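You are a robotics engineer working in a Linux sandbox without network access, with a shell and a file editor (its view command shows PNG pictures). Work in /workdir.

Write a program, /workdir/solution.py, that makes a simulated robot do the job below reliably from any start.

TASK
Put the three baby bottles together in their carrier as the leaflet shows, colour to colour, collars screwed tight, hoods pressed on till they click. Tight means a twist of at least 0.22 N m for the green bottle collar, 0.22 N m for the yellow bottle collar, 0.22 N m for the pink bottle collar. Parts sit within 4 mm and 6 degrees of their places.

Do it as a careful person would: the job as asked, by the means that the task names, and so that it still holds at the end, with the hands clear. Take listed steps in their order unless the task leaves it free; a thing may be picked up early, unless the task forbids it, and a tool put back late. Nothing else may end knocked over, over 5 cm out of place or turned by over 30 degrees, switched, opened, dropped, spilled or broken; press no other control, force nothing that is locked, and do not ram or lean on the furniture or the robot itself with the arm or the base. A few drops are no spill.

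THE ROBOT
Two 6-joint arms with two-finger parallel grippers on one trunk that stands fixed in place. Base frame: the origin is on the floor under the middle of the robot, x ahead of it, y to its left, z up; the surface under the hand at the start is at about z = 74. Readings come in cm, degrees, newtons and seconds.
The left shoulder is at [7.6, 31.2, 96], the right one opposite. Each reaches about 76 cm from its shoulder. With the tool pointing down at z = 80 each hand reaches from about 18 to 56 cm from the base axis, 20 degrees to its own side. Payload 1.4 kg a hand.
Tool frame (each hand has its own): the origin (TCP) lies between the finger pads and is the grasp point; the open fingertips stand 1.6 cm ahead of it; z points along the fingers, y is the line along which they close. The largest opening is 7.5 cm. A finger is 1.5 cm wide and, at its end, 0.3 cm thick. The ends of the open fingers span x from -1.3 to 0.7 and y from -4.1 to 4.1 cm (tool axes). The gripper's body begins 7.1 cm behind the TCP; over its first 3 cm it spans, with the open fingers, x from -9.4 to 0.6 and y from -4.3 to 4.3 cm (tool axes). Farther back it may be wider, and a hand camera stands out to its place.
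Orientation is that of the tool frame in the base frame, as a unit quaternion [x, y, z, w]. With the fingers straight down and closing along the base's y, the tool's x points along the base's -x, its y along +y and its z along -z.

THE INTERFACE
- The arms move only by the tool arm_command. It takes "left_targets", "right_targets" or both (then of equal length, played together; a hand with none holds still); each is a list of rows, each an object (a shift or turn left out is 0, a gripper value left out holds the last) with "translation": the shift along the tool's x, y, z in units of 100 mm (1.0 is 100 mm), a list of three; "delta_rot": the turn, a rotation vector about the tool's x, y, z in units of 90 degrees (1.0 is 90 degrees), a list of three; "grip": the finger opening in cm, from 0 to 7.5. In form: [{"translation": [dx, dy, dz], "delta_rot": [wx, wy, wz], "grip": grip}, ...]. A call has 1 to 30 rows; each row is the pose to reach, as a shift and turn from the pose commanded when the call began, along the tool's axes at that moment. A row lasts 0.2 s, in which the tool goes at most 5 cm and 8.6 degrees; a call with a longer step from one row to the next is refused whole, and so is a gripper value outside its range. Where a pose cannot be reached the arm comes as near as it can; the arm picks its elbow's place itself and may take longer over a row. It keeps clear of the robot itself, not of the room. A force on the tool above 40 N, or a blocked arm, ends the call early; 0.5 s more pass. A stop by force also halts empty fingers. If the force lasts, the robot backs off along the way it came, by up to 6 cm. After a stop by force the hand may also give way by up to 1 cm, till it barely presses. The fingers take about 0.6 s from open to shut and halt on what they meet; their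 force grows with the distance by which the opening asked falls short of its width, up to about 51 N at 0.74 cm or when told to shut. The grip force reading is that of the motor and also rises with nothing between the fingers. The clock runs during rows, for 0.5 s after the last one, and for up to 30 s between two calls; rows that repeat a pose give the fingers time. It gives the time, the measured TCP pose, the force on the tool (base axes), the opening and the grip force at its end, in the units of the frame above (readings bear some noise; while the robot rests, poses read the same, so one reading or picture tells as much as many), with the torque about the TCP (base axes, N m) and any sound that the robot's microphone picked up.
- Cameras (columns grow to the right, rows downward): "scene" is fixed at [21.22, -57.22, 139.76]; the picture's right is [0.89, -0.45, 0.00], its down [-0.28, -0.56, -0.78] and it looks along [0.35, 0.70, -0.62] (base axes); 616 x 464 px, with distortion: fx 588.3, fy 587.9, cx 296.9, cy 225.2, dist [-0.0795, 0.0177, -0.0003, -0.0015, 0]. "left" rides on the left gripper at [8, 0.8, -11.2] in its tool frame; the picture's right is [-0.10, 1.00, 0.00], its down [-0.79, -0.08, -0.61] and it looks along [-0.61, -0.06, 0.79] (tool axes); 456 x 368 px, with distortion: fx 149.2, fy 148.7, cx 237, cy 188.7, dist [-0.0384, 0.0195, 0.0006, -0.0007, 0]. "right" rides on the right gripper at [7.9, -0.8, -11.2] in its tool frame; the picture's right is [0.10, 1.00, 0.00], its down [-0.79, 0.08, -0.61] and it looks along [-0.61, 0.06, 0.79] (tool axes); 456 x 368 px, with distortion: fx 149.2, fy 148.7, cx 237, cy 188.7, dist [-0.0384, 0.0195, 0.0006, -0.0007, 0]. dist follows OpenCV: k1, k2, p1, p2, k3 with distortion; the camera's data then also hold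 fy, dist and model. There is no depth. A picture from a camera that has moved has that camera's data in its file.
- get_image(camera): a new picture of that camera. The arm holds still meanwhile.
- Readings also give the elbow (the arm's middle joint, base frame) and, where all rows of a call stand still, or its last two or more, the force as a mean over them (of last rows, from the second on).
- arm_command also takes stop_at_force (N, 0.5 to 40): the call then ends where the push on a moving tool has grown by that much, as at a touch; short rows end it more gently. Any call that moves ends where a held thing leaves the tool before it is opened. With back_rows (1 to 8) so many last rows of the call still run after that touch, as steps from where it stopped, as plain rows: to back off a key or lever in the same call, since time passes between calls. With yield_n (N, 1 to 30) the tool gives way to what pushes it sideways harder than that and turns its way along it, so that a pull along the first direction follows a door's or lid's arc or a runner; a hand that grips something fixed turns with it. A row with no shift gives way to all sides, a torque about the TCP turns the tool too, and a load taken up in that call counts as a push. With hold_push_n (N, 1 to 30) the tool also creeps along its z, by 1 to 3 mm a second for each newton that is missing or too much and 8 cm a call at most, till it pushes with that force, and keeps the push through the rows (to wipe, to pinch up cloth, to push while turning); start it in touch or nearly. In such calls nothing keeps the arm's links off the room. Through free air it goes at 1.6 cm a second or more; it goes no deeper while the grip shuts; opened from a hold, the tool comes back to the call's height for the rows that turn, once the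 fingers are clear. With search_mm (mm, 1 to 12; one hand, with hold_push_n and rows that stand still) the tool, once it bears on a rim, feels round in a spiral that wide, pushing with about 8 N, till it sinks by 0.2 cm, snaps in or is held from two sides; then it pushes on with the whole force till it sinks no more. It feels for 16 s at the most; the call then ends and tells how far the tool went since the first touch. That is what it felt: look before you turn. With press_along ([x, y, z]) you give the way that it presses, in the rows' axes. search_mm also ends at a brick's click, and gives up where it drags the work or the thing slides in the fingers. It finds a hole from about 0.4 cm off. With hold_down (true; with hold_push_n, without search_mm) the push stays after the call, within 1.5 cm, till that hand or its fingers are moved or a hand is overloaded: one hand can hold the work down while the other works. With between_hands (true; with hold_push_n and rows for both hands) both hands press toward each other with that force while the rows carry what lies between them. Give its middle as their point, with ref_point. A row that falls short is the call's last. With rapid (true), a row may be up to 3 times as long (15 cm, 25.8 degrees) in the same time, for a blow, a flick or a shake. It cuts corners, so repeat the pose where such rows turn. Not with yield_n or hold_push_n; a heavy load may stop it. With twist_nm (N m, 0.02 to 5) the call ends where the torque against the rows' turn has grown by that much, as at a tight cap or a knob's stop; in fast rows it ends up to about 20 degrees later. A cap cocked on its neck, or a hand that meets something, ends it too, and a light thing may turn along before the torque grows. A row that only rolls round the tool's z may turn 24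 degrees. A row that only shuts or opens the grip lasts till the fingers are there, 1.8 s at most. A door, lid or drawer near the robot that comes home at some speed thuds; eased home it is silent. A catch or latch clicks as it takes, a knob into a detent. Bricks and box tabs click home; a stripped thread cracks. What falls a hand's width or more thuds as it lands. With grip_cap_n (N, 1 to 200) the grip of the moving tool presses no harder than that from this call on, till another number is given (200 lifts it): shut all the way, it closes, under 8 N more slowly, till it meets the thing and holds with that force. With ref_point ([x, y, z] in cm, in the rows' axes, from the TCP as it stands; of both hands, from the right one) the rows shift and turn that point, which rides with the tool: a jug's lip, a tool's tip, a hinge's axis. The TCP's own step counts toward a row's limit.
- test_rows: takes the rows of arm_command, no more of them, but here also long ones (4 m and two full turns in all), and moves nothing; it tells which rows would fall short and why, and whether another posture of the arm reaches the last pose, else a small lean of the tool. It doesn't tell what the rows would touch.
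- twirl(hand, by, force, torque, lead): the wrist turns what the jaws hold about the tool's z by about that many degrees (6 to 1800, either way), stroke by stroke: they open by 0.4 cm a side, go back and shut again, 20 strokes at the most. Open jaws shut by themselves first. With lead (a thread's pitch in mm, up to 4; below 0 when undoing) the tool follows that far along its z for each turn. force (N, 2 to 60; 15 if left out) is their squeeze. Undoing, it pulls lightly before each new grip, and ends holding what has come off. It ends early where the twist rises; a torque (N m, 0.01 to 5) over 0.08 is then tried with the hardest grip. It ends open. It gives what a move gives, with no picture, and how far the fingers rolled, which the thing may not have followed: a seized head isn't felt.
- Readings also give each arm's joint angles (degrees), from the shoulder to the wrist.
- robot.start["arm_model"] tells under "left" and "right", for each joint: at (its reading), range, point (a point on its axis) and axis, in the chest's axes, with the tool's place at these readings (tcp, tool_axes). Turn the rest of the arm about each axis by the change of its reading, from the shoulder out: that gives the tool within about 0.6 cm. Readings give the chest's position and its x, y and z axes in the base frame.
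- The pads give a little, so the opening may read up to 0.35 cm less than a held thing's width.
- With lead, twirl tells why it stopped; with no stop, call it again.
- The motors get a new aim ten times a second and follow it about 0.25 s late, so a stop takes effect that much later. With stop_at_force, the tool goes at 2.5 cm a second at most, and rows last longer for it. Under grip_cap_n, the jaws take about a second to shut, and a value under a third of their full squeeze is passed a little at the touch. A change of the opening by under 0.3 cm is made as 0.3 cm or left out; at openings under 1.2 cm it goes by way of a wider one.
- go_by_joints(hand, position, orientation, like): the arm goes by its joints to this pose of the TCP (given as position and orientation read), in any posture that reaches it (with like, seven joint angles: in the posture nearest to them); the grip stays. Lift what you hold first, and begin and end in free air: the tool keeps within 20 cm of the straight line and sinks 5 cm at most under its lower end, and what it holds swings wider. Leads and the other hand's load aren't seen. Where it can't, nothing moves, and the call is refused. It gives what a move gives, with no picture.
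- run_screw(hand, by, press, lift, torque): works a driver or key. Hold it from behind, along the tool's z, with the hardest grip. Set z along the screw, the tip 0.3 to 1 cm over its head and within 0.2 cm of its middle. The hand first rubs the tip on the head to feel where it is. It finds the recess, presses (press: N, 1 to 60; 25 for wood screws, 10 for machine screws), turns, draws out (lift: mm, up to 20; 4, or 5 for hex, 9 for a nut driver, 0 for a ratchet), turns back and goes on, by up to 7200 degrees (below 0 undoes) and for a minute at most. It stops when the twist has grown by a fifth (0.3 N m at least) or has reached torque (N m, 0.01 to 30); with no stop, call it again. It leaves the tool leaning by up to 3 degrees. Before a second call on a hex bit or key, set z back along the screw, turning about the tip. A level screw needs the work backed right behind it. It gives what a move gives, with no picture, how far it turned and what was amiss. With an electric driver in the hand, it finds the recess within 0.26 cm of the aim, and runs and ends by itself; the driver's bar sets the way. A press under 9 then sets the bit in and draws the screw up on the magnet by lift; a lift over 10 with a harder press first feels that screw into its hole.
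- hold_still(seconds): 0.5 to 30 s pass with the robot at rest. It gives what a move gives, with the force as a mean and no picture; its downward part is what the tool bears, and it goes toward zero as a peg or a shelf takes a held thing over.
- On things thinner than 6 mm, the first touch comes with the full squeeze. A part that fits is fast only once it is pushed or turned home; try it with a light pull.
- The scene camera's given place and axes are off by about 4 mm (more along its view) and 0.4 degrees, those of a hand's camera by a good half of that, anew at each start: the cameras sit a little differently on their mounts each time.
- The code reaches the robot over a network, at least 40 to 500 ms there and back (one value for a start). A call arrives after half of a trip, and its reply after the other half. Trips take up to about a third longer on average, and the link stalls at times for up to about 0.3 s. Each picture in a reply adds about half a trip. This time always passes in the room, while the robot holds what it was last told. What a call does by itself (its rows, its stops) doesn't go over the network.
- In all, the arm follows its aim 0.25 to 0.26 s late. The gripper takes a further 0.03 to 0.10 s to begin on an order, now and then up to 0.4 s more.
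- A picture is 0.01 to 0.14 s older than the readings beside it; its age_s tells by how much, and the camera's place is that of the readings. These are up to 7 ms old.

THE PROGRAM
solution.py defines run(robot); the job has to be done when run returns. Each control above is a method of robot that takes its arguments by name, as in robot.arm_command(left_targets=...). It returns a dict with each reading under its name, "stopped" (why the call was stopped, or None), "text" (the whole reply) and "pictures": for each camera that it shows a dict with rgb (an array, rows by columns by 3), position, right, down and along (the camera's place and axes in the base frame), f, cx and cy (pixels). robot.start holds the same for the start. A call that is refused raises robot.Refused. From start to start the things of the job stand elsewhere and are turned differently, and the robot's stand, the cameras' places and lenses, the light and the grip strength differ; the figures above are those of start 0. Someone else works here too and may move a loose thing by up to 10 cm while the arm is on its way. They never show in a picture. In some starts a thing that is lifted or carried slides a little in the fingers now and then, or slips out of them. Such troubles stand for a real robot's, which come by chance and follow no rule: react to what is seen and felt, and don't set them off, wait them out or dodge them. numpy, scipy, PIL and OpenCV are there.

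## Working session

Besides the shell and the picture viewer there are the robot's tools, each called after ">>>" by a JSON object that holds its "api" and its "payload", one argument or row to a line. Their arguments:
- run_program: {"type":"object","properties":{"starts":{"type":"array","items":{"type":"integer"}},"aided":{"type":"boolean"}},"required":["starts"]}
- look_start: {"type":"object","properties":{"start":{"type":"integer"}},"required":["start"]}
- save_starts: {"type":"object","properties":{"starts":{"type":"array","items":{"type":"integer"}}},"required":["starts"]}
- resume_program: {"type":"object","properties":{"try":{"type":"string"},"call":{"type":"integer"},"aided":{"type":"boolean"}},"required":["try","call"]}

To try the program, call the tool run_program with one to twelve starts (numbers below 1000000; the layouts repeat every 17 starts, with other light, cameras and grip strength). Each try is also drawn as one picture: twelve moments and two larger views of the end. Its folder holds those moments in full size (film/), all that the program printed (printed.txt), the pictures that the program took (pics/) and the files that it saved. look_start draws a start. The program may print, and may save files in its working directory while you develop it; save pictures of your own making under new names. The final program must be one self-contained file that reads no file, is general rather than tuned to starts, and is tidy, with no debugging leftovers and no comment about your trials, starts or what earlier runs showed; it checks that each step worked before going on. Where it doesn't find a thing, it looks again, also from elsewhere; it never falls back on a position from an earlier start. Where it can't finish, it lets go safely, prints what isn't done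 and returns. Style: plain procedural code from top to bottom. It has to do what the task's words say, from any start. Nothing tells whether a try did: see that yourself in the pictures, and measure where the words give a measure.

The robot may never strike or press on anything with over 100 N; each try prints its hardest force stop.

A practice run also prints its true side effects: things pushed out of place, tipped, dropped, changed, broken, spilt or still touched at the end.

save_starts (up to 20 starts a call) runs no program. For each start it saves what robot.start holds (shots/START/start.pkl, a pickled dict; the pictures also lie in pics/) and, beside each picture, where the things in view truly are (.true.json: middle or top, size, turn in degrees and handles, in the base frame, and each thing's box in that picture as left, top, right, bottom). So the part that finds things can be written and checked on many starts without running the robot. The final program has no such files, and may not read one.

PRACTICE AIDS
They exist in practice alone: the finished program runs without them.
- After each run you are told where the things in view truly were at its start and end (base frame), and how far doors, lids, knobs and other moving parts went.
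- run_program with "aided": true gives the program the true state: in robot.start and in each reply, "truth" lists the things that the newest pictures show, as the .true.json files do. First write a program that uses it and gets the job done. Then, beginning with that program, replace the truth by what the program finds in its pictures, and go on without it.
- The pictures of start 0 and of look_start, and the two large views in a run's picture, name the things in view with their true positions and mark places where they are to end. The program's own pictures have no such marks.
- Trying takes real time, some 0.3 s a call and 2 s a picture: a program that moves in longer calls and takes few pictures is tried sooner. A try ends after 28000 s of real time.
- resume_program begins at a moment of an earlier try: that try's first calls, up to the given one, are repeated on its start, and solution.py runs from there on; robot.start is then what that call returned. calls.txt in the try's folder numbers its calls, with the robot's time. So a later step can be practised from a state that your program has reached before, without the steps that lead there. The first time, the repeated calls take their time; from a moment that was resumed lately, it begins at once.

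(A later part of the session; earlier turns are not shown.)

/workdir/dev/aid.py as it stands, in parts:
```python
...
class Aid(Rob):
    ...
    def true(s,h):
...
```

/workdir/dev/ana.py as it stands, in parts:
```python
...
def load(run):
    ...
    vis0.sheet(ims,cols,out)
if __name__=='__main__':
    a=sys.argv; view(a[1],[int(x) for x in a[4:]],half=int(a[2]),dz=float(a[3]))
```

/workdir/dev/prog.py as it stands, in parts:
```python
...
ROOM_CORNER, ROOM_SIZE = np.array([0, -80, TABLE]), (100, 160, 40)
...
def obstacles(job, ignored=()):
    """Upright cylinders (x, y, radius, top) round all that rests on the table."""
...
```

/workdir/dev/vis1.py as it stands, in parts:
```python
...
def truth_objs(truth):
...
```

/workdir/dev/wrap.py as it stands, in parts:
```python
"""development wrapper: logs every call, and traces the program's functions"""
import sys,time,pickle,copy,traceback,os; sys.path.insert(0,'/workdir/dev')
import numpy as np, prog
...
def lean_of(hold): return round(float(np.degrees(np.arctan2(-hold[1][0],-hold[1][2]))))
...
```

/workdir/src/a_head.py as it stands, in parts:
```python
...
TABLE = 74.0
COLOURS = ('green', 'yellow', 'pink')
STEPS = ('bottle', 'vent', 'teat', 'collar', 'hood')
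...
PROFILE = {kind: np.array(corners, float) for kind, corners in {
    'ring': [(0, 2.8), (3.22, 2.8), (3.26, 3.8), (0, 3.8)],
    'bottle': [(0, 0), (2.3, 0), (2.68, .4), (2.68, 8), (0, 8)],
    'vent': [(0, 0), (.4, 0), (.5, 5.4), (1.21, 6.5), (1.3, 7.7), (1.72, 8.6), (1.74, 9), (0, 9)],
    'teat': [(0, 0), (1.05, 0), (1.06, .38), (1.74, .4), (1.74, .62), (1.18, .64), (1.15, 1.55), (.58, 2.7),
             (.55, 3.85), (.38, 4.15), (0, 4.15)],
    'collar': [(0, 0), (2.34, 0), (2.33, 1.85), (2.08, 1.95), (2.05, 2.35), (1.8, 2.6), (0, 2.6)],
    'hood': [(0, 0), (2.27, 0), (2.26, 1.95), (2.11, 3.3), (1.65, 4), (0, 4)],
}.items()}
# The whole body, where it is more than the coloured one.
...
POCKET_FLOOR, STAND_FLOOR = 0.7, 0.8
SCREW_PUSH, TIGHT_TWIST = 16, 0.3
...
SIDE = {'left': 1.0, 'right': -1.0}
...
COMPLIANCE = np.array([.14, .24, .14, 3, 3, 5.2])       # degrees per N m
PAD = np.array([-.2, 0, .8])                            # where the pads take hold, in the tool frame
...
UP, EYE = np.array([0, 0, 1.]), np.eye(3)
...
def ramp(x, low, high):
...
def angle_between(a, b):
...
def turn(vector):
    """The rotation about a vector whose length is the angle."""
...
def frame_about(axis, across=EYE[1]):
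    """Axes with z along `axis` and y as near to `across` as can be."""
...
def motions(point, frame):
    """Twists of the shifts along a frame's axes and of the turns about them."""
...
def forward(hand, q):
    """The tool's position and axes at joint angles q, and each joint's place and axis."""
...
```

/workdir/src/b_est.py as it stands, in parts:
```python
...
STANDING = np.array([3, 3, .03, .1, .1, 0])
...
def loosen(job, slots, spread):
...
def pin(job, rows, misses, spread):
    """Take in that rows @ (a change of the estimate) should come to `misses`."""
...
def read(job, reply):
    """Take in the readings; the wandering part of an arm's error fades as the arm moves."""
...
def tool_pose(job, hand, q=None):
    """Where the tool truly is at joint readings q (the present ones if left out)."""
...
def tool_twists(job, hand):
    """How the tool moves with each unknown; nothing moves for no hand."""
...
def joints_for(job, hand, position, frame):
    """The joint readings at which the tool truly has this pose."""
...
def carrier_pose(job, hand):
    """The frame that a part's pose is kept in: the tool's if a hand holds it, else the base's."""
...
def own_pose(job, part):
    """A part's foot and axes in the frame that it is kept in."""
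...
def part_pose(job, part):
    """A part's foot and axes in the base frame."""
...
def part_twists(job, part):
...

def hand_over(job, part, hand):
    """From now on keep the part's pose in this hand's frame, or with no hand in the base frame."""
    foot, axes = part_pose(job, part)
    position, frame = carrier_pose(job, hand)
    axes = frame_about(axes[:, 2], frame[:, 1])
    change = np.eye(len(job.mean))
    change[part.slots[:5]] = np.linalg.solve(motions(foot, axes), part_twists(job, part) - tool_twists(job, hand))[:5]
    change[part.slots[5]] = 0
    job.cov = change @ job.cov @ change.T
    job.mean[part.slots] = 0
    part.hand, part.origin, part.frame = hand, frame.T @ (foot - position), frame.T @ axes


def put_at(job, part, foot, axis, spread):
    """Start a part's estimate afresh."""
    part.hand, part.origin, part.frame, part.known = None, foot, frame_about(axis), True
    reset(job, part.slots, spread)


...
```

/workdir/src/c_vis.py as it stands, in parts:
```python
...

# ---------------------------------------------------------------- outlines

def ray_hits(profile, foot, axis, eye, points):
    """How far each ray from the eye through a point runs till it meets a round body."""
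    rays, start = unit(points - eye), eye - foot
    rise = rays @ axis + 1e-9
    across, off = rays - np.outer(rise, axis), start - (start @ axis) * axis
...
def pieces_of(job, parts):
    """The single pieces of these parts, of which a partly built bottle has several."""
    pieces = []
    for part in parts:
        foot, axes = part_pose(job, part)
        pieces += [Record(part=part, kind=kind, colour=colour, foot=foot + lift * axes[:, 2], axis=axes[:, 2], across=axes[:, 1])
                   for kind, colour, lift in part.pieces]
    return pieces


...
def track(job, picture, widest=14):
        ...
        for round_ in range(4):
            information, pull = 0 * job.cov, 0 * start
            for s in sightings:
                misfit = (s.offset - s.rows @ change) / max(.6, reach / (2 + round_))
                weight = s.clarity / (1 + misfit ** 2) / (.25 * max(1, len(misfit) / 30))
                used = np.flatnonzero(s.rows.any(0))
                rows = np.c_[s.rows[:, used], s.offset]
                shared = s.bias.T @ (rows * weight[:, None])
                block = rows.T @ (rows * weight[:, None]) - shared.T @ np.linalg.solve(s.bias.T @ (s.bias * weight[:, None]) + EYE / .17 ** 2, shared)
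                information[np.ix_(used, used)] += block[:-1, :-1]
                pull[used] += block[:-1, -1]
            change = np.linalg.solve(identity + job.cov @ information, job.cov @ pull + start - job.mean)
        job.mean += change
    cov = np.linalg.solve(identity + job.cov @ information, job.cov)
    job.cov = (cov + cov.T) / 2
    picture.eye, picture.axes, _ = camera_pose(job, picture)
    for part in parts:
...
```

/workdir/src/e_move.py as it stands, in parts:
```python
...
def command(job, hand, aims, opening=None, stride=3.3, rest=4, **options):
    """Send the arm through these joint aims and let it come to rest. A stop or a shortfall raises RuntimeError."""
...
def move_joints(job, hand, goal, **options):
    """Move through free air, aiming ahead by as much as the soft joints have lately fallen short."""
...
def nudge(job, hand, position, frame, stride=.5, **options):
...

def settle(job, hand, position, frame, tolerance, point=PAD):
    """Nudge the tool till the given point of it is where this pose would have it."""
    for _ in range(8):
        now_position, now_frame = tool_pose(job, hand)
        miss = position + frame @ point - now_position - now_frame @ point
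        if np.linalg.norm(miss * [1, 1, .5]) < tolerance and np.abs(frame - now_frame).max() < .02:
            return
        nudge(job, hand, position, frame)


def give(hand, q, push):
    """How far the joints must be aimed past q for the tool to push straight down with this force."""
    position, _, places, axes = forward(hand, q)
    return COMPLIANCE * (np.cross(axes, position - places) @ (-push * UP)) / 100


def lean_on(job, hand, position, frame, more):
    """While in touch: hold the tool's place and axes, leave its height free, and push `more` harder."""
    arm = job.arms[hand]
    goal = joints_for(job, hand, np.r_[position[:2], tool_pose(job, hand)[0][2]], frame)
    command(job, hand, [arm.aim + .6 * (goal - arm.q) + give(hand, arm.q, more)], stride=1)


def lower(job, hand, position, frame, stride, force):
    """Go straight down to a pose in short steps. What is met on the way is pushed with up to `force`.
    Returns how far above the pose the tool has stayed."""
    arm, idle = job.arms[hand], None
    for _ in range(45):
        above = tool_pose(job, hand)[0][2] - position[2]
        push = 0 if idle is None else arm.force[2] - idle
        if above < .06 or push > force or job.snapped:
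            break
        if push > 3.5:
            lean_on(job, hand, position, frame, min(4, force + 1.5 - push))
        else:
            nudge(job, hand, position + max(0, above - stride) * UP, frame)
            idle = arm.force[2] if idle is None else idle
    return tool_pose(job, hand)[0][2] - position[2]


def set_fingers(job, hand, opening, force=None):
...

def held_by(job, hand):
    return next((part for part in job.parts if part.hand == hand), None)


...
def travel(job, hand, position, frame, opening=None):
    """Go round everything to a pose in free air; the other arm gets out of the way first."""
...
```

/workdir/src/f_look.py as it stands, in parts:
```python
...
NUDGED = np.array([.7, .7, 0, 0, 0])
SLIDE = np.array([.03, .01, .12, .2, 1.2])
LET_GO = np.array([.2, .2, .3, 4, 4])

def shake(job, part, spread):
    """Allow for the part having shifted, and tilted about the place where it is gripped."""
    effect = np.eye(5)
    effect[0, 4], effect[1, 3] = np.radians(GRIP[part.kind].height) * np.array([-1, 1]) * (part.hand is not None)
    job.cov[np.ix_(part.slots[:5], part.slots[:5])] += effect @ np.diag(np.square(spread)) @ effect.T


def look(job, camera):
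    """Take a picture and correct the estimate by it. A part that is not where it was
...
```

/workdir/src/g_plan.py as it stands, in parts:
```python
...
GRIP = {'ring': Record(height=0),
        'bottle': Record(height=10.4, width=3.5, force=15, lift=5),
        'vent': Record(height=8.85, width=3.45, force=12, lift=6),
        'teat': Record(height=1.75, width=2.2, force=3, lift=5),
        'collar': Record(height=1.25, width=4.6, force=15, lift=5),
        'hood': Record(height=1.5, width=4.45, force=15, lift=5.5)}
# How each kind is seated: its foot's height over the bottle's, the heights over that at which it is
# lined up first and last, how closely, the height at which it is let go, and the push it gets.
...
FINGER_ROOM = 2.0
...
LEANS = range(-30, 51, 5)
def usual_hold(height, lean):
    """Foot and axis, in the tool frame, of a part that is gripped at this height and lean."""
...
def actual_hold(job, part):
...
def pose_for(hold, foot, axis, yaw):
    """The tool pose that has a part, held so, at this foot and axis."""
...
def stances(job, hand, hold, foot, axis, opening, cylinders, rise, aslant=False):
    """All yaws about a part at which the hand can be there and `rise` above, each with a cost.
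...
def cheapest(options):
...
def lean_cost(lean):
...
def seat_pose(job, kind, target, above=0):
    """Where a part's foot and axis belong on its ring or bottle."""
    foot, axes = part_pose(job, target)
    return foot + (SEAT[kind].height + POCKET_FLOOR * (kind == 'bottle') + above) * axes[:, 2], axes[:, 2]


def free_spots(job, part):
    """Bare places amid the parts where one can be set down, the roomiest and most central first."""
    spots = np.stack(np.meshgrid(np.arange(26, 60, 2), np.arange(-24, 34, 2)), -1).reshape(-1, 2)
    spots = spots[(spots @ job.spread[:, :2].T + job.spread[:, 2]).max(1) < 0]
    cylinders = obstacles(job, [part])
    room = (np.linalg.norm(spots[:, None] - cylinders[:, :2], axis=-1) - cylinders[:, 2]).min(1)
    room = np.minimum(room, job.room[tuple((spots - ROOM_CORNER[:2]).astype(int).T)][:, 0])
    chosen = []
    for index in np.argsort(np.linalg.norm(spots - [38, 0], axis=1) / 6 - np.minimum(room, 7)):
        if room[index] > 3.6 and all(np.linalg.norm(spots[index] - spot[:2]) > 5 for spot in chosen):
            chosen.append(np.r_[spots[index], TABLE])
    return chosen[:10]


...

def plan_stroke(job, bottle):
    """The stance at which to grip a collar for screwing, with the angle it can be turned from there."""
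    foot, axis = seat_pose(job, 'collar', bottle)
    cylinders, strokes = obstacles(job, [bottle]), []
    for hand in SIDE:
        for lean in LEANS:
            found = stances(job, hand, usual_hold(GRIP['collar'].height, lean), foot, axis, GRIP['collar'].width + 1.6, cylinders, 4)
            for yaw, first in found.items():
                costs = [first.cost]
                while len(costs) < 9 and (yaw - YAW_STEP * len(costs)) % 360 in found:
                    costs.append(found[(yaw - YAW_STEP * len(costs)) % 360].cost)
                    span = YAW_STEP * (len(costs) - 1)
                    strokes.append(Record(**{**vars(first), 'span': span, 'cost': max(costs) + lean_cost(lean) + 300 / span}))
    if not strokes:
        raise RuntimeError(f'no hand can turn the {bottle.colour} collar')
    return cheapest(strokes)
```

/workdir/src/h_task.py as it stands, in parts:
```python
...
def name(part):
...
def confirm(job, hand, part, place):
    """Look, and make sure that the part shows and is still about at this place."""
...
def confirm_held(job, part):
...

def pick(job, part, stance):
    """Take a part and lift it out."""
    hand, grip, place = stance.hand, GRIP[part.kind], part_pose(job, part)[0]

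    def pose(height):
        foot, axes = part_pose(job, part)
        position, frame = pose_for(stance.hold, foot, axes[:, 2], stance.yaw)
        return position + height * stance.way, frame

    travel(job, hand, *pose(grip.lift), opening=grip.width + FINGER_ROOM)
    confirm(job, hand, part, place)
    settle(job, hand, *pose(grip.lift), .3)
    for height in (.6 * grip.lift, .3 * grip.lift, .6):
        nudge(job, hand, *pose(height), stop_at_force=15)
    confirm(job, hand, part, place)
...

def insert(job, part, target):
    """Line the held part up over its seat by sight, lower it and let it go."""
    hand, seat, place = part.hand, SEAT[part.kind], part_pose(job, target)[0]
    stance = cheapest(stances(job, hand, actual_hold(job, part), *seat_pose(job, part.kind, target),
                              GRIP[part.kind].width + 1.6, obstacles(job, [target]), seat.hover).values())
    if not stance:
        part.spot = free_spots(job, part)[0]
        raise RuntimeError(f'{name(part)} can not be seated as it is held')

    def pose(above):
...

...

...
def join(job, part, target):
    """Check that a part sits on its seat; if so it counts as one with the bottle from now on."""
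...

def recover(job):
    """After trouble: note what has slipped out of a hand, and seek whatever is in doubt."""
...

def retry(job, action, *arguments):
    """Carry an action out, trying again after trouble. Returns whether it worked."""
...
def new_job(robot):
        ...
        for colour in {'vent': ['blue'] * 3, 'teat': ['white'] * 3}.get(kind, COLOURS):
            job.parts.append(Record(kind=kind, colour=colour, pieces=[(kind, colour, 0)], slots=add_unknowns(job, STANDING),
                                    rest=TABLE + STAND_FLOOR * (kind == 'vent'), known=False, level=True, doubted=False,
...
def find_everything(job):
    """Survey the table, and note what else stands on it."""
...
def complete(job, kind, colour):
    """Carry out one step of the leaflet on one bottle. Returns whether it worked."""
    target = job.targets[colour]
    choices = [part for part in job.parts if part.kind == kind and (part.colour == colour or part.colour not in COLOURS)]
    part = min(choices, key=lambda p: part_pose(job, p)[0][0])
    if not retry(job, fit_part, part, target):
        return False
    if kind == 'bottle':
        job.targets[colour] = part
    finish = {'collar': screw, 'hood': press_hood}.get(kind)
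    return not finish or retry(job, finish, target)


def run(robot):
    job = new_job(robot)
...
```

```bash
cd /workdir; python - <<'E'
def sub(f,a,b,n=1):
    s=open(f).read(); assert s.count(a)>=1,(f,a); open(f,'w').write(s.replace(a,b) if n==0 else s.replace(a,b,n))
def between(f,a,b,new):
    s=open(f).read(); i=s.index(a); j=s.index(b,i) if b else len(s); open(f,'w').write(s[:i]+new+s[j:])
between('src/a_head.py',"    'ring': [(0, 2.8)","}.items()}","""    'ring': [(0, 2.8), (3.22, 2.8), (3.26, 3.8), (0, 3.8)],
    'bottle': [(0, 0), (2.31, 0), (2.67, .65), (2.7, 7.9), (0, 7.9)],
    'vent': [(0, 0), (.4, 0), (.5, 5.4), (1.21, 6.55), (1.3, 7.75), (1.71, 8.6), (1.74, 9), (0, 9)],
    'teat': [(0, 0), (1.06, 0), (1.07, .4), (1.73, .44), (1.74, .7), (1.22, .72), (1.21, 1.6), (.64, 2.73),
             (.56, 3.9), (.38, 4.2), (0, 4.2)],
    'collar': [(0, 0), (2.34, 0), (2.33, 1.88), (2.08, 1.95), (2.05, 2.38), (1.8, 2.64), (0, 2.64)],
    'hood': [(0, 0), (2.25, 0), (2.24, 1.9), (2.08, 3.35), (1.72, 3.95), (0, 3.95)],
""")
between('src/b_est.py',"def hand_over(","def put_at(",'''def restate(job, part, hand, foot, axis, twists):
    """Give a part this pose, which moves with the unknowns by these twists. From now on it is
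    kept in this hand's frame, or with no hand in the base frame."""
    position, frame = carrier_pose(job, hand)
    axes = frame_about(axis, frame[:, 1])
    change = np.eye(len(job.mean))
    change[part.slots[:5]] = np.linalg.solve(motions(foot, axes), twists - tool_twists(job, hand))[:5]
    change[part.slots[5]] = 0
    job.cov = change @ job.cov @ change.T
    job.mean[part.slots] = 0
    part.hand, part.origin, part.frame = hand, frame.T @ (foot - position), frame.T @ axes


def hand_over(job, part, hand):
    foot, axes = part_pose(job, part)
    restate(job, part, hand, foot, axes[:, 2], part_twists(job, part))


''')
sub('src/c_vis.py',"+ EYE / .17 ** 2, shared)","+ np.diag(OUTLINE_SPREAD ** -2), shared)")
sub('src/c_vis.py',"# ---------------------------------------------------------------- outlines\n","# ---------------------------------------------------------------- outlines\n\n# By how many pixels a whole outline may be found shifted (two ways) or swollen.\nOUTLINE_SPREAD = np.array([.17, .17, .45])\n\n")
between('src/e_move.py',"def settle(","def held_by(",'''def settle(job, hand, position, frame, tolerance, point=PAD):
    """Nudge the tool till the given point of it is about where this pose would have it."""
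    for tries in range(6):
        now_position, now_frame = tool_pose(job, hand)
        miss = position + frame @ point - now_position - now_frame @ point
        if np.linalg.norm(miss * [1, 1, .6]) < tolerance + .02 * tries and np.abs(frame - now_frame).max() < .03:
            return
        nudge(job, hand, position, frame)


def lower(job, hand, position, frame, heights):
    """Go down through these heights over a pose till something holds the tool up. Returns the height reached."""
    arm = job.arms[hand]
    for height in heights:
        lead = arm.lead
        nudge(job, hand, position + height * UP, frame)
        reached = tool_pose(job, hand)[0][2] - position[2]
        if reached > height + .33:
            arm.lead = lead
            break
    return reached


def press(job, hand, poses, force, **options):
    """While in touch: go through these poses, but for their height, pushing straight down with this force."""
    height, aims = tool_pose(job, hand)[0][2], []
    for position, frame in poses:
        q = joints_for(job, hand, np.r_[position[:2], height], frame)
        read_position, _, places, axes = forward(hand, q)
        aims.append(q + job.arms[hand].lead + COMPLIANCE * (np.cross(axes, read_position - places) @ (-force * UP)) / 100)
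    command(job, hand, aims, **{'stride': .5, 'rest': 1, **options})


def relax(job, hand):
    """Stop pushing."""
    command(job, hand, [job.arms[hand].q + job.arms[hand].lead], stride=.5, rest=0)


def set_fingers(job, hand, opening, force=None):
    command(job, hand, [job.arms[hand].aim], opening, rest=1, **({'grip_cap_n': force} if force else {}))


''')
between('src/f_look.py',"SLIDE = np","def shake(","""SLIDE = np.array([.02, .01, .12, .2, 1.2])
LET_GO = np.array([.2, .2, .3, 6, 6])
JOLTED = np.array([.08, .08, 0, 0, 0])


""")
between('src/g_plan.py',"# How each kind is seated","FINGER_ROOM",'''# How each kind is seated: its foot's height over the bottle's; then, over that seat, the heights at which
# it is lined up first and last, those it is lowered through, and the one that it has to get below.
SEAT = {'bottle': Record(height=0, hover=6.5, last=3.7, steps=(2.9, 2.3, 1.7, .4, -.15), home=1, tolerance=.08),
        'vent': Record(height=2.7, hover=10.5, last=3, steps=(1.6, .5), home=1.2, tolerance=.2),
        'teat': Record(height=11.3, hover=3.5, last=1.1, steps=(.5, -.05), home=.7, tolerance=.06),
        'collar': Record(height=10.6, hover=7, last=2.4, steps=(1.6, 1, .4, -.2), home=.5, tolerance=.08),
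        'hood': Record(height=12.3, hover=5.5, last=1.6, steps=(.9, .3, -.25), home=.5, tolerance=.08)}
# Shifts (along the hand and across it) that are tried in turn when a part catches on its way in.
FEELS = [(0, 0), (.2, 0), (-.2, 0), (0, .2), (0, -.2), (.35, 0), (-.35, 0)]
COLLAR_TRAVEL, COLLAR_TURN = .5, 600
''')
sub('src/g_plan.py',"POCKET_FLOOR * (kind == 'bottle')","POCKET_FLOOR * (target.kind == 'ring')")
between('src/g_plan.py',"def free_spots(","def plan_stroke(",'''def finished_bottles(job):
    """Upright cylinders round the bottles as they will stand in the end."""
    return np.array([(*part_pose(job, target)[0][:2], radius, TABLE + top)
                     for target in job.targets.values() for radius, top in ((2.7, 9.5), (2.3, 15), (1, 16.5))])


def free_spots(job, part):
    """Bare places amid the parts where one can be set down, the roomiest and most central first."""
    spots = np.stack(np.meshgrid(np.arange(26, 60, 2), np.arange(-24, 34, 2)), -1).reshape(-1, 2)
    spots = spots[(spots @ job.spread[:, :2].T + job.spread[:, 2]).max(1) < 0]
    cylinders = obstacles(job, [part])
    room = (np.linalg.norm(spots[:, None] - cylinders[:, :2], axis=-1) - cylinders[:, 2]).min(1)
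    room = np.minimum(room, job.room[tuple((spots - ROOM_CORNER[:2]).astype(int).T)][:, 0])
    chosen = []
    for index in np.argsort(np.linalg.norm(spots - [38, 0], axis=1) / 6 - np.minimum(room, 7)):
        if room[index] > 3.6 and all(np.linalg.norm(spots[index] - spot[:2]) > 5 for spot in chosen):
            chosen.append(np.r_[spots[index], TABLE])
    return chosen[:10]


def grips(job, part, foot, axis, cylinders, rise, kinds=None, aslant=False):
    """The best stance about a part at this pose for each kind of grip (hand and lean) that has one."""
    grip, found = GRIP[part.kind], {}
    for hand, lean in kinds or [(hand, lean) for hand in SIDE for lean in LEANS]:
        stance = cheapest(stances(job, hand, usual_hold(grip.height, lean), foot, axis, grip.width + FINGER_ROOM,
                                  cylinders, rise, aslant).values())
        if stance:
            stance.cost += lean_cost(lean) / 2
            found[hand, lean] = stance
    return found


def ways_to_take(job, part, cylinders):
    foot, axes = part_pose(job, part)
    return grips(job, part, foot, axes[:, 2], cylinders, GRIP[part.kind].lift, aslant=part.kind != 'vent')


def plan_grip(job, part, target, aside=False):
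    """The best grip on a part, and the spot at which to set it down again if that grip can't seat it
    or if it is only to be moved aside."""
    around, lift = obstacles(job, [part, part.over]), GRIP[part.kind].lift
    takes = ways_to_take(job, part, around)
    puts = grips(job, part, *seat_pose(job, part.kind, target), obstacles(job, [part, target]), SEAT[part.kind].hover)
    plans = [Record(cost=takes[kind].cost + puts[kind].cost, stance=takes[kind], spot=None) for kind in takes if kind in puts and not aside]
    if takes and puts and part.kind != 'vent' and not any(plan.cost < 5 for plan in plans):
        later = around if part.kind == 'bottle' else np.vstack([around, finished_bottles(job)])
        for spot in free_spots(job, part):
            legs = [[Record(cost=ends[kind].cost + there.cost, stance=ends[kind]) for kind, there in
                     grips(job, part, spot, UP, cylinders, lift, sorted(ends, key=lambda kind: ends[kind].cost)[:6]).items()]
                    for ends, cylinders in ((takes, around), (puts, later))]
            if all(legs):
                first, second = map(cheapest, legs)
                plans.append(Record(cost=first.cost + second.cost + 3 + 3 * part.relays, stance=first.stance, spot=spot))
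    if not plans:
        raise RuntimeError(f'no hand can take {name(part)} to its place')
    return cheapest(plans).stance, cheapest(plans).spot


def will_be_blocked(job, part):
    """Whether a part would be hard to get at once the bottles stand in the carrier."""
    gone = [other for other in job.parts if other.kind in STEPS[:STEPS.index(part.kind) + 1]]
    ways = ways_to_take(job, part, np.vstack([obstacles(job, gone), finished_bottles(job)]))
    return not any(way.cost < 4 for way in ways.values())


''')
between('src/h_task.py',"def pick(","def recover(",'''def take_hold(job, part, hand):
    """Take in that the fingers have shut on a part and centred it between them."""
    height = GRIP[part.kind].height
    hand_over(job, part, hand)
    shake(job, part, [.04, .3, .04, 2, 1])
    loosen(job, part.slots[5:], [.15 if part.kind == 'teat' else .015])
    foot, axes = own_pose(job, part)
    rows = np.zeros((2, len(job.mean)))
    rows[0, part.slots[[1, 3]]], rows[1, part.slots[3]] = (1, -np.radians(height)), -1
    pin(job, rows, [-(foot + height * axes[:, 2])[1], -np.degrees(axes[1, 2])], [.03, .7])
    part.over = None


def release(job, part, target):
    """Take in that a part has been let go, on its seat or on the table."""
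    if target:
        restate(job, part, None, *seat_pose(job, part.kind, target), part_twists(job, target))
    else:
        hand_over(job, part, None)
    shake(job, part, LET_GO)
    part.level, part.over = False, target


def stand_level(job, part, height):
    """Take in that a part stands upright at this height."""
    foot, axes = part_pose(job, part)
    twists = part_twists(job, part)
    rows = np.vstack([twists[2] + np.cross(twists[3:].T, foot)[:, 2], np.degrees(twists[3:5])])
    pin(job, rows, np.r_[height - foot[2], np.degrees(np.cross(axes[:, 2], UP)[:2])], STANDING[2:5])
    part.rest, part.level, part.over = height, True, None


def merge(job, part, target):
    """From now on a seated part counts as one with its bottle."""
    if part.kind == 'bottle':
        stand_level(job, part, TABLE + POCKET_FLOOR)
        part.pieces['ring'] = part.colour, -POCKET_FLOOR
        job.targets[part.colour], spent = part, target
    else:
        target.pieces[part.kind], spent = (part.colour, SEAT[part.kind].height), part
    job.parts = [other for other in job.parts if other is not spent]


def sink_collar(job, bottle, turned):
    bottle.pieces['collar'] = bottle.colour, SEAT['collar'].height - COLLAR_TRAVEL * ramp(turned, 0, COLLAR_TURN)
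    shake(job, bottle, JOLTED)


def pick(job, part, stance):
    """Take a part and lift it out."""
    hand, grip, place = stance.hand, GRIP[part.kind], part_pose(job, part)[0]

    def pose(height):
        foot, axes = part_pose(job, part)
        position, frame = pose_for(stance.hold, foot, axes[:, 2], stance.yaw)
        return position + height * stance.way, frame

    travel(job, hand, *pose(grip.lift), opening=grip.width + FINGER_ROOM)
    confirm(job, hand, part, place)
    settle(job, hand, *pose(grip.lift), .6)
    for height in (.6 * grip.lift, .5):
        nudge(job, hand, *pose(height), stop_at_force=20)
    confirm(job, hand, part, place)
    settle(job, hand, *pose(0), .13)
    position, frame = tool_pose(job, hand)
    set_fingers(job, hand, 0, grip.force)
    if abs(job.arms[hand].opening - grip.width) > .7:
        set_fingers(job, hand, grip.width + FINGER_ROOM)
        raise RuntimeError(f'the fingers missed {name(part)}')
    take_hold(job, part, hand)
    withdraw(job, hand, position, frame, (grip.lift - 1) * stance.way)
    look(job, hand)
    confirm_held(job, part)


def withdraw(job, hand, position, frame, way):
    """Rise a little from a pose, and go on along this way."""
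    move_joints(job, hand, joints_for(job, hand, position + UP, frame), stride=.4, rest=2)
    move_joints(job, hand, joints_for(job, hand, position + UP + way, frame), stride=.8)


def let_go(job, part, target):
    """Open the fingers, rise clear and look at how the part has come to rest."""
    hand = part.hand
    relax(job, hand)
    position, frame = tool_pose(job, hand)
    release(job, part, target)
    set_fingers(job, hand, GRIP[part.kind].width + 1.6)
    withdraw(job, hand, position, frame, 3.5 * UP)
    look(job, hand)


def set_down(job, part, spot):
    """Stand the held part on the table."""
    hand, grip = part.hand, GRIP[part.kind]
    stance = cheapest(stances(job, hand, actual_hold(job, part), spot, UP, grip.width + 1.6, obstacles(job), 3).values())
    if not stance:
        raise RuntimeError(f'there is no room to set {name(part)} down')
    travel(job, hand, *pose_for(actual_hold(job, part), spot + 3 * UP, UP, stance.yaw))
    look(job, hand)
    confirm_held(job, part)
    nudge(job, hand, *pose_for(actual_hold(job, part), spot + 1.5 * UP, UP, stance.yaw))
    lower(job, hand, *pose_for(actual_hold(job, part), spot, UP, stance.yaw), (.7, .2, -.2))
    part.relays += 1
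    let_go(job, part, None)
    if angle_between(part_pose(job, part)[1][:, 2], UP) < 12:
        stand_level(job, part, TABLE)


def insert(job, part, target):
    """Line the held part up over its seat by sight, lower it, feeling about if it catches, and let it go."""
    hand, seat, place = part.hand, SEAT[part.kind], part_pose(job, target)[0]
    stance = cheapest(stances(job, hand, actual_hold(job, part), *seat_pose(job, part.kind, target),
                              GRIP[part.kind].width + 1.6, obstacles(job, [target]), seat.hover).values())
    if not stance:
        part.spot = free_spots(job, part)[0]
        raise RuntimeError(f'{name(part)} can not be seated as it is held')

    def pose(above, shift=(0, 0)):
        position, frame = pose_for(actual_hold(job, part), *seat_pose(job, part.kind, target, above), stance.yaw)
        return position + np.cross(frame[:, 1], UP) * shift[0] + frame[:, 1] * shift[1], frame

    travel(job, hand, *pose(seat.hover))
    confirm(job, hand, target, place)
    confirm_held(job, part)
    settle(job, hand, *pose(seat.hover), .35, actual_hold(job, part)[0])
    look(job, 'scene')
    nudge(job, hand, *pose(seat.last + .3), stop_at_force=20)
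    for shift in FEELS:
        confirm(job, hand, target, place)
        confirm_held(job, part)
        settle(job, hand, *pose(seat.last, shift), seat.tolerance, actual_hold(job, part)[0])
        reached = lower(job, hand, *pose(0, shift), seat.steps)
        shake(job, target, JOLTED)
        if reached < seat.home:
            break
        shake(job, part, 2 * SLIDE)
        nudge(job, hand, *pose(seat.last))
    else:
        raise RuntimeError(f'{name(part)} catches on the way in')
    if part.kind == 'collar':
        press(job, hand, [tool_pose(job, hand)], 12)
    let_go(job, part, target)
    look(job, 'scene')
    foot, axis = seat_pose(job, part.kind, target)
    own_foot, own_axes = part_pose(job, part)
    miss = own_foot - foot
    if np.hypot(*miss[:2]) > .4 or abs(miss[2]) > .5 or angle_between(own_axes[:, 2], axis) > 5:
        raise RuntimeError(f'{name(part)} does not sit right')
    merge(job, part, target)


def screw(job, bottle):
    """Turn a collar in strokes till it is tight, pressing so that the bottle can't spin."""
    stroke, place = plan_stroke(job, bottle), part_pose(job, bottle)[0]
    hand, arm, width = stroke.hand, job.arms[stroke.hand], GRIP['collar'].width
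    turned, twists, tight = 0, [], False

    def pose(angle, above=0):
        foot, axes = part_pose(job, bottle)
        return pose_for(stroke.hold, foot + (bottle.pieces['collar'][1] + above) * axes[:, 2], axes[:, 2], stroke.yaw - angle)

    def sweep(start, end):
        return [pose(angle) for angle in np.linspace(start, end, 2 + int(abs(end - start) / 7.6))[1:]]

    travel(job, hand, *pose(0, 4), opening=width + 1.6)
    confirm(job, hand, bottle, place)
    settle(job, hand, *pose(0, 4), .4)
    for above in (2, .3):
        nudge(job, hand, *pose(0, above), stop_at_force=20)
    while not tight and turned < 2.5 * COLLAR_TURN:
        confirm(job, hand, bottle, place)
        settle(job, hand, *pose(0), .12)
        set_fingers(job, hand, 0, 40)
        if abs(arm.opening - width) > .5:
            break
        press(job, hand, [pose(0)], SCREW_PUSH)
        angle, lead = 0, arm.lead
        while angle < stroke.span and not tight:
            start, angle = angle, min(stroke.span, angle + 30)
            press(job, hand, sweep(start, angle), SCREW_PUSH, stride=4)
            twists.append(arm.torque[2])
            tight = twists[-1] - np.median(twists[:6]) > TIGHT_TWIST
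        turned += angle
        relax(job, hand)
        set_fingers(job, hand, width + 1.6)
        sink_collar(job, bottle, COLLAR_TURN if tight else turned)
        if not tight:
            command(job, hand, [joints_for(job, hand, *back) + lead for back in sweep(angle, 0)], stride=4)
    set_fingers(job, hand, width + 1.6)
    withdraw(job, hand, *tool_pose(job, hand), 3 * UP)
    if not tight:
        raise RuntimeError(f'the {bottle.colour} collar does not get tight')


def press_hood(job, bottle):
    """Press on the top of a hood with the shut fingers till it clicks."""
    top, place = PROFILE['hood'][-1, 1], part_pose(job, bottle)[0]
    options = []
    for hand in SIDE:
        for lean in LEANS:
            for option in stances(job, hand, usual_hold(top + .8, lean), *seat_pose(job, 'hood', bottle), 0, obstacles(job, [bottle]), 3).values():
                option.cost += 2 * lean_cost(lean)
                options.append(option)
    stance = cheapest(options)
    if not stance:
        raise RuntimeError(f'no hand can press the {bottle.colour} hood')
    hand = stance.hand

    def pose(above):
        return pose_for(stance.hold, *seat_pose(job, 'hood', bottle, above), stance.yaw)

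    travel(job, hand, *pose(3))
    confirm(job, hand, bottle, place)
    set_fingers(job, hand, 0, 20)
    settle(job, hand, *pose(1), .15)
    job.snapped = False
    lower(job, hand, *pose(0), (.3, -.2, -.7, -1.2))
    for force in range(12, 40, 5):
        if not job.snapped:
            press(job, hand, [pose(0)], force, rest=2)
    relax(job, hand)
    withdraw(job, hand, *tool_pose(job, hand), 2 * UP)
    shake(job, bottle, JOLTED)
    if not job.snapped:
        raise RuntimeError(f'the {bottle.colour} hood did not click')


''')
sub('src/h_task.py',"    insert(job, part, target)\n    join(job, part, target)\n",'''    insert(job, part, target)


def move_aside(job, part):
    if not part.hand:
        stance, part.spot = plan_grip(job, part, next(iter(job.targets.values())), aside=True)
        pick(job, part, stance)
    set_down(job, part, part.spot)
''')
sub('src/h_task.py',"pieces=[(kind, colour, 0)]","pieces={kind: (colour, 0)}")
sub('src/c_vis.py',"for kind, colour, lift in part.pieces]","for kind, (colour, lift) in part.pieces.items()]")
between('src/h_task.py',"    target = job.targets[colour]\n    choices","def run(",'''    target = job.targets[colour]
    if kind == 'bottle':
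        for part in job.parts:
            if part.kind in STEPS[2:] and not part.relays and will_be_blocked(job, part):
                retry(job, move_aside, part)
    choices = [part for part in job.parts if part.kind == kind and (part.colour == colour or part.colour not in COLOURS)]
    part = min(choices, key=lambda p: part_pose(job, p)[0][0])
    finish = {'collar': screw, 'hood': press_hood}.get(kind)
    return retry(job, fit_part, part, target) and (not finish or retry(job, finish, target))


''')
E
sh mk.sh; cat > dev/plan_test.py <<'E'
import sys,json,time; sys.path.insert(0,'/workdir/dev')
from ana import *
import wrap
def make(start):
    S=pickle.load(open(f'/workdir/shots/{start}/start.pkl','rb')); job=new_job(Record(start=S)); T={}
    for f in glob.glob(f'/workdir/shots/{start}/pics/*.true.json'):
        J=json.load(open(f)); J=J if isinstance(J,list) else J['things']
        for t in J: T[t['name'],tuple(t['centre'])]=t
    O=vis1.truth_objs(list(T.values()))
    for p in job.parts:
        o=next((o for o in O if o['kind']==p.kind and (p.kind in('vent','teat') or o['col']==p.colour) and not o.get('used')),None)
        if o is None: print('missing',p.kind,p.colour); continue
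        o['used']=1; put_at(job,p,np.r_[o['base'][:2],p.rest],UP,STANDING)
    job.parts=[p for p in job.parts if p.known]
    L=[t for t in T.values() if 'leaflet' in t['name']]
    if L:
        c=np.array(L[0]['centre']); n=turn([0,0,L[0]['yaw']+90])[:,0]; n=n*np.sign(n[0]); cells=np.dstack([*np.indices(ROOM_SIZE[:2]),np.zeros(ROOM_SIZE[:2])])+ROOM_CORNER
        d=(cells-c)[...,:2]@n[:2]+5.5; side=abs((cells-c)@np.cross(UP,n))<22
        job.room=ndimage.distance_transform_edt(np.arange(ROOM_SIZE[2])>=(np.clip(2.4*d,0,28)*side)[...,None])-.5
    prog.survey=lambda j,w:[]; prog.map_room=lambda j,p:None; find_everything(job); return job,bool(L)
def test(start):
    job,L=make(start); out=[]
    def relay(part,st,spot):
        put_at(job,part,spot,UP,STANDING); part.relays+=1; out.append(f'[{part.kind[0]}{part.colour[0]} {st.hand[0]}{wrap.lean_of(st.hold)}>{spot[0]:.0f},{spot[1]:.0f}]')
    for kind in STEPS:
        for colour in list(job.targets):
            target=job.targets[colour]
            if kind=='bottle':
                for p in job.parts:
                    if p.kind in STEPS[1:] and not p.relays and will_be_blocked(job,p):
                        try: st,spot=plan_grip(job,p,target,True); out.append('aside'); relay(p,st,spot)
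                        except RuntimeError: out.append(f'!!BLOCKED {p.kind}{part_pose(job,p)[0][:2]}')
            ch=[p for p in job.parts if p.kind==kind and (p.colour==colour or p.colour not in COLOURS)]
            if not ch: continue
            part=min(ch,key=lambda p:part_pose(job,p)[0][0])
            try:
                for i in range(3):
                    st,spot=plan_grip(job,part,target)
                    if spot is None: break
                    relay(part,st,spot)
                out.append(f'{kind[0]}{st.hand[0]}{wrap.lean_of(st.hold)}'+(f'({st.cost:.0f})' if st.cost>2.5 else ''))
            except RuntimeError: out.append(f'!!FAIL {kind}{part_pose(job,part)[0][:2]}')
            put_at(job,part,*seat_pose(job,kind,target),STANDING); merge(job,part,target)
            if kind=='collar':
                try: s=plan_stroke(job,target); out.append(f'S{s.hand[0]}{wrap.lean_of(s.hold)}/{s.span}')
                except RuntimeError: out.append('!!NOSTROKE')
    print(start,'L' if L else '-',' '.join(out),flush=True)
if __name__=='__main__':
    for s in sys.argv[1:]: test(int(s))
E
cd /tmp; export OMP_NUM_THREADS=1 OPENBLAS_NUM_THREADS=1; time (python /workdir/dev/plan_test.py 0 1 2 3 4 5 6 7 8 > p1.txt & python /workdir/dev/plan_test.py 9 10 11 12 13 14 15 16 > p2.txt; wait); cat p1.txt p2.txt
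```

```text
Still running in the background as job /tmp/bash_jobs.1000/bedc1ff45e18 (pid 4390).
```

```bash
cd /workdir; ls /tmp/bash_jobs.1000/bedc1ff45e18; cat /tmp/bash_jobs.1000/bedc1ff45e18/rc; cat /tmp/bash_jobs.1000/bedc1ff45e18/stderr | head -20; echo; cat /tmp/p1.txt | cut -c1-260 | head -40; echo; cat /tmp/p2.txt | cut -c1-260 | head -40; ps aux | grep plan_test | head
```

```text
pid
stderr
stdout
waiter

0 - bl5 bl5 bl10 vl10 vl10 vl20 tl15 tl20 tr45(3) cl30 Sl0/120 cl5 Sl10/120 cr30 Sl5/120 hl10 hl10 hr30
1 - bl20 br15 bl5 vl25 vl15 vl10 tr10 tr15 tl15 cr10 Sr10/120 cl15 Sl10/120 cr30 Sl10/120 hr10 hr25 hl30
2 - bl10 bl10 bl15 vl15 vl15 vl25 tl10 tl25 tl20 [cg r10>40,6] cl15 Sl15/120 cl25 Sl15/120 cl40 Sl15/120 [hg r30>40,6] hl15 hl35 hl15
3 - bl15 bl10 bl5 vl20 vl10 vl5 tl40 tl25 tr15 cr45 Sl15/120 cl25 Sl10/120 cl10 Sl10/120 hl15 hr30 hl5
4 - bl5 bl5 bl5 vl10 vl10 vl5 tr10 tl10 tl15 cr15 Sl5/120 cr25 Sl10/120 cr35 Sl10/120 hr-15 hl10 hl-10
5 - bl10 bl5 bl5 vl15 vl10 vl5 tl-5 tl10 tr30 cl15 Sl10/120 cl-5 Sl15/120 cr15 Sl10/120 hl15 hl10 hl15

9 - bl10 bl5 bl5 vl15 vl10 vl5 tr-30 tl-5 tr10 cl35 Sl5/120 [cy r-10>32,-8] cl10 Sl10/120 cr15 Sr10/120 hl25 hr20 hr15
10 - bl10 bl10 bl25 vl20 vl15 vl20 tl20 tl35 tr40 cl45(3) Sl15/120 cl45 Sl15/120 cl15 Sl15/120 hl15 hl15 hl35
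11 - bl10 bl25 bl15 vl15 vl15 vl25 tl15 tl20 tr20 cl50 Sl15/120 cl10 Sl10/120 cr25 Sl20/120 hl35 hr40(4) hr25
12 - aside [tw l25>54,30] bl30 bl20 bl25 vl20 vl25 vl30 tl15 tr40 tl25 [cg r5>38,6] cl15 Sl15/120 cl25 Sl20/105 cl30 Sl30/90 [hg r20>40,0] hl15 hl25 hr35
13 - bl15 bl30 bl5 vl15 vl10 vl10 tl10 tl25 [tw r15>32,-4] tl5 cl10 Sl10/120 cl15 Sl10/120 cl25 Sl10/120 hl10 hr45 hl35
14 - bl15 bl10 bl5 vl10 vl10 vl10 tl10 tl25 tl40 cl10 Sl5/120 cl15 Sl10/120 cl5 Sl15/120 hr25 hr35 hl25
agent     4429  0.0  0.0   4320  2668 ?        S    02:59   0:00 grep plan_testcat: /tmp/bash_jobs.1000/bedc1ff45e18/rc: No such file or directory
```

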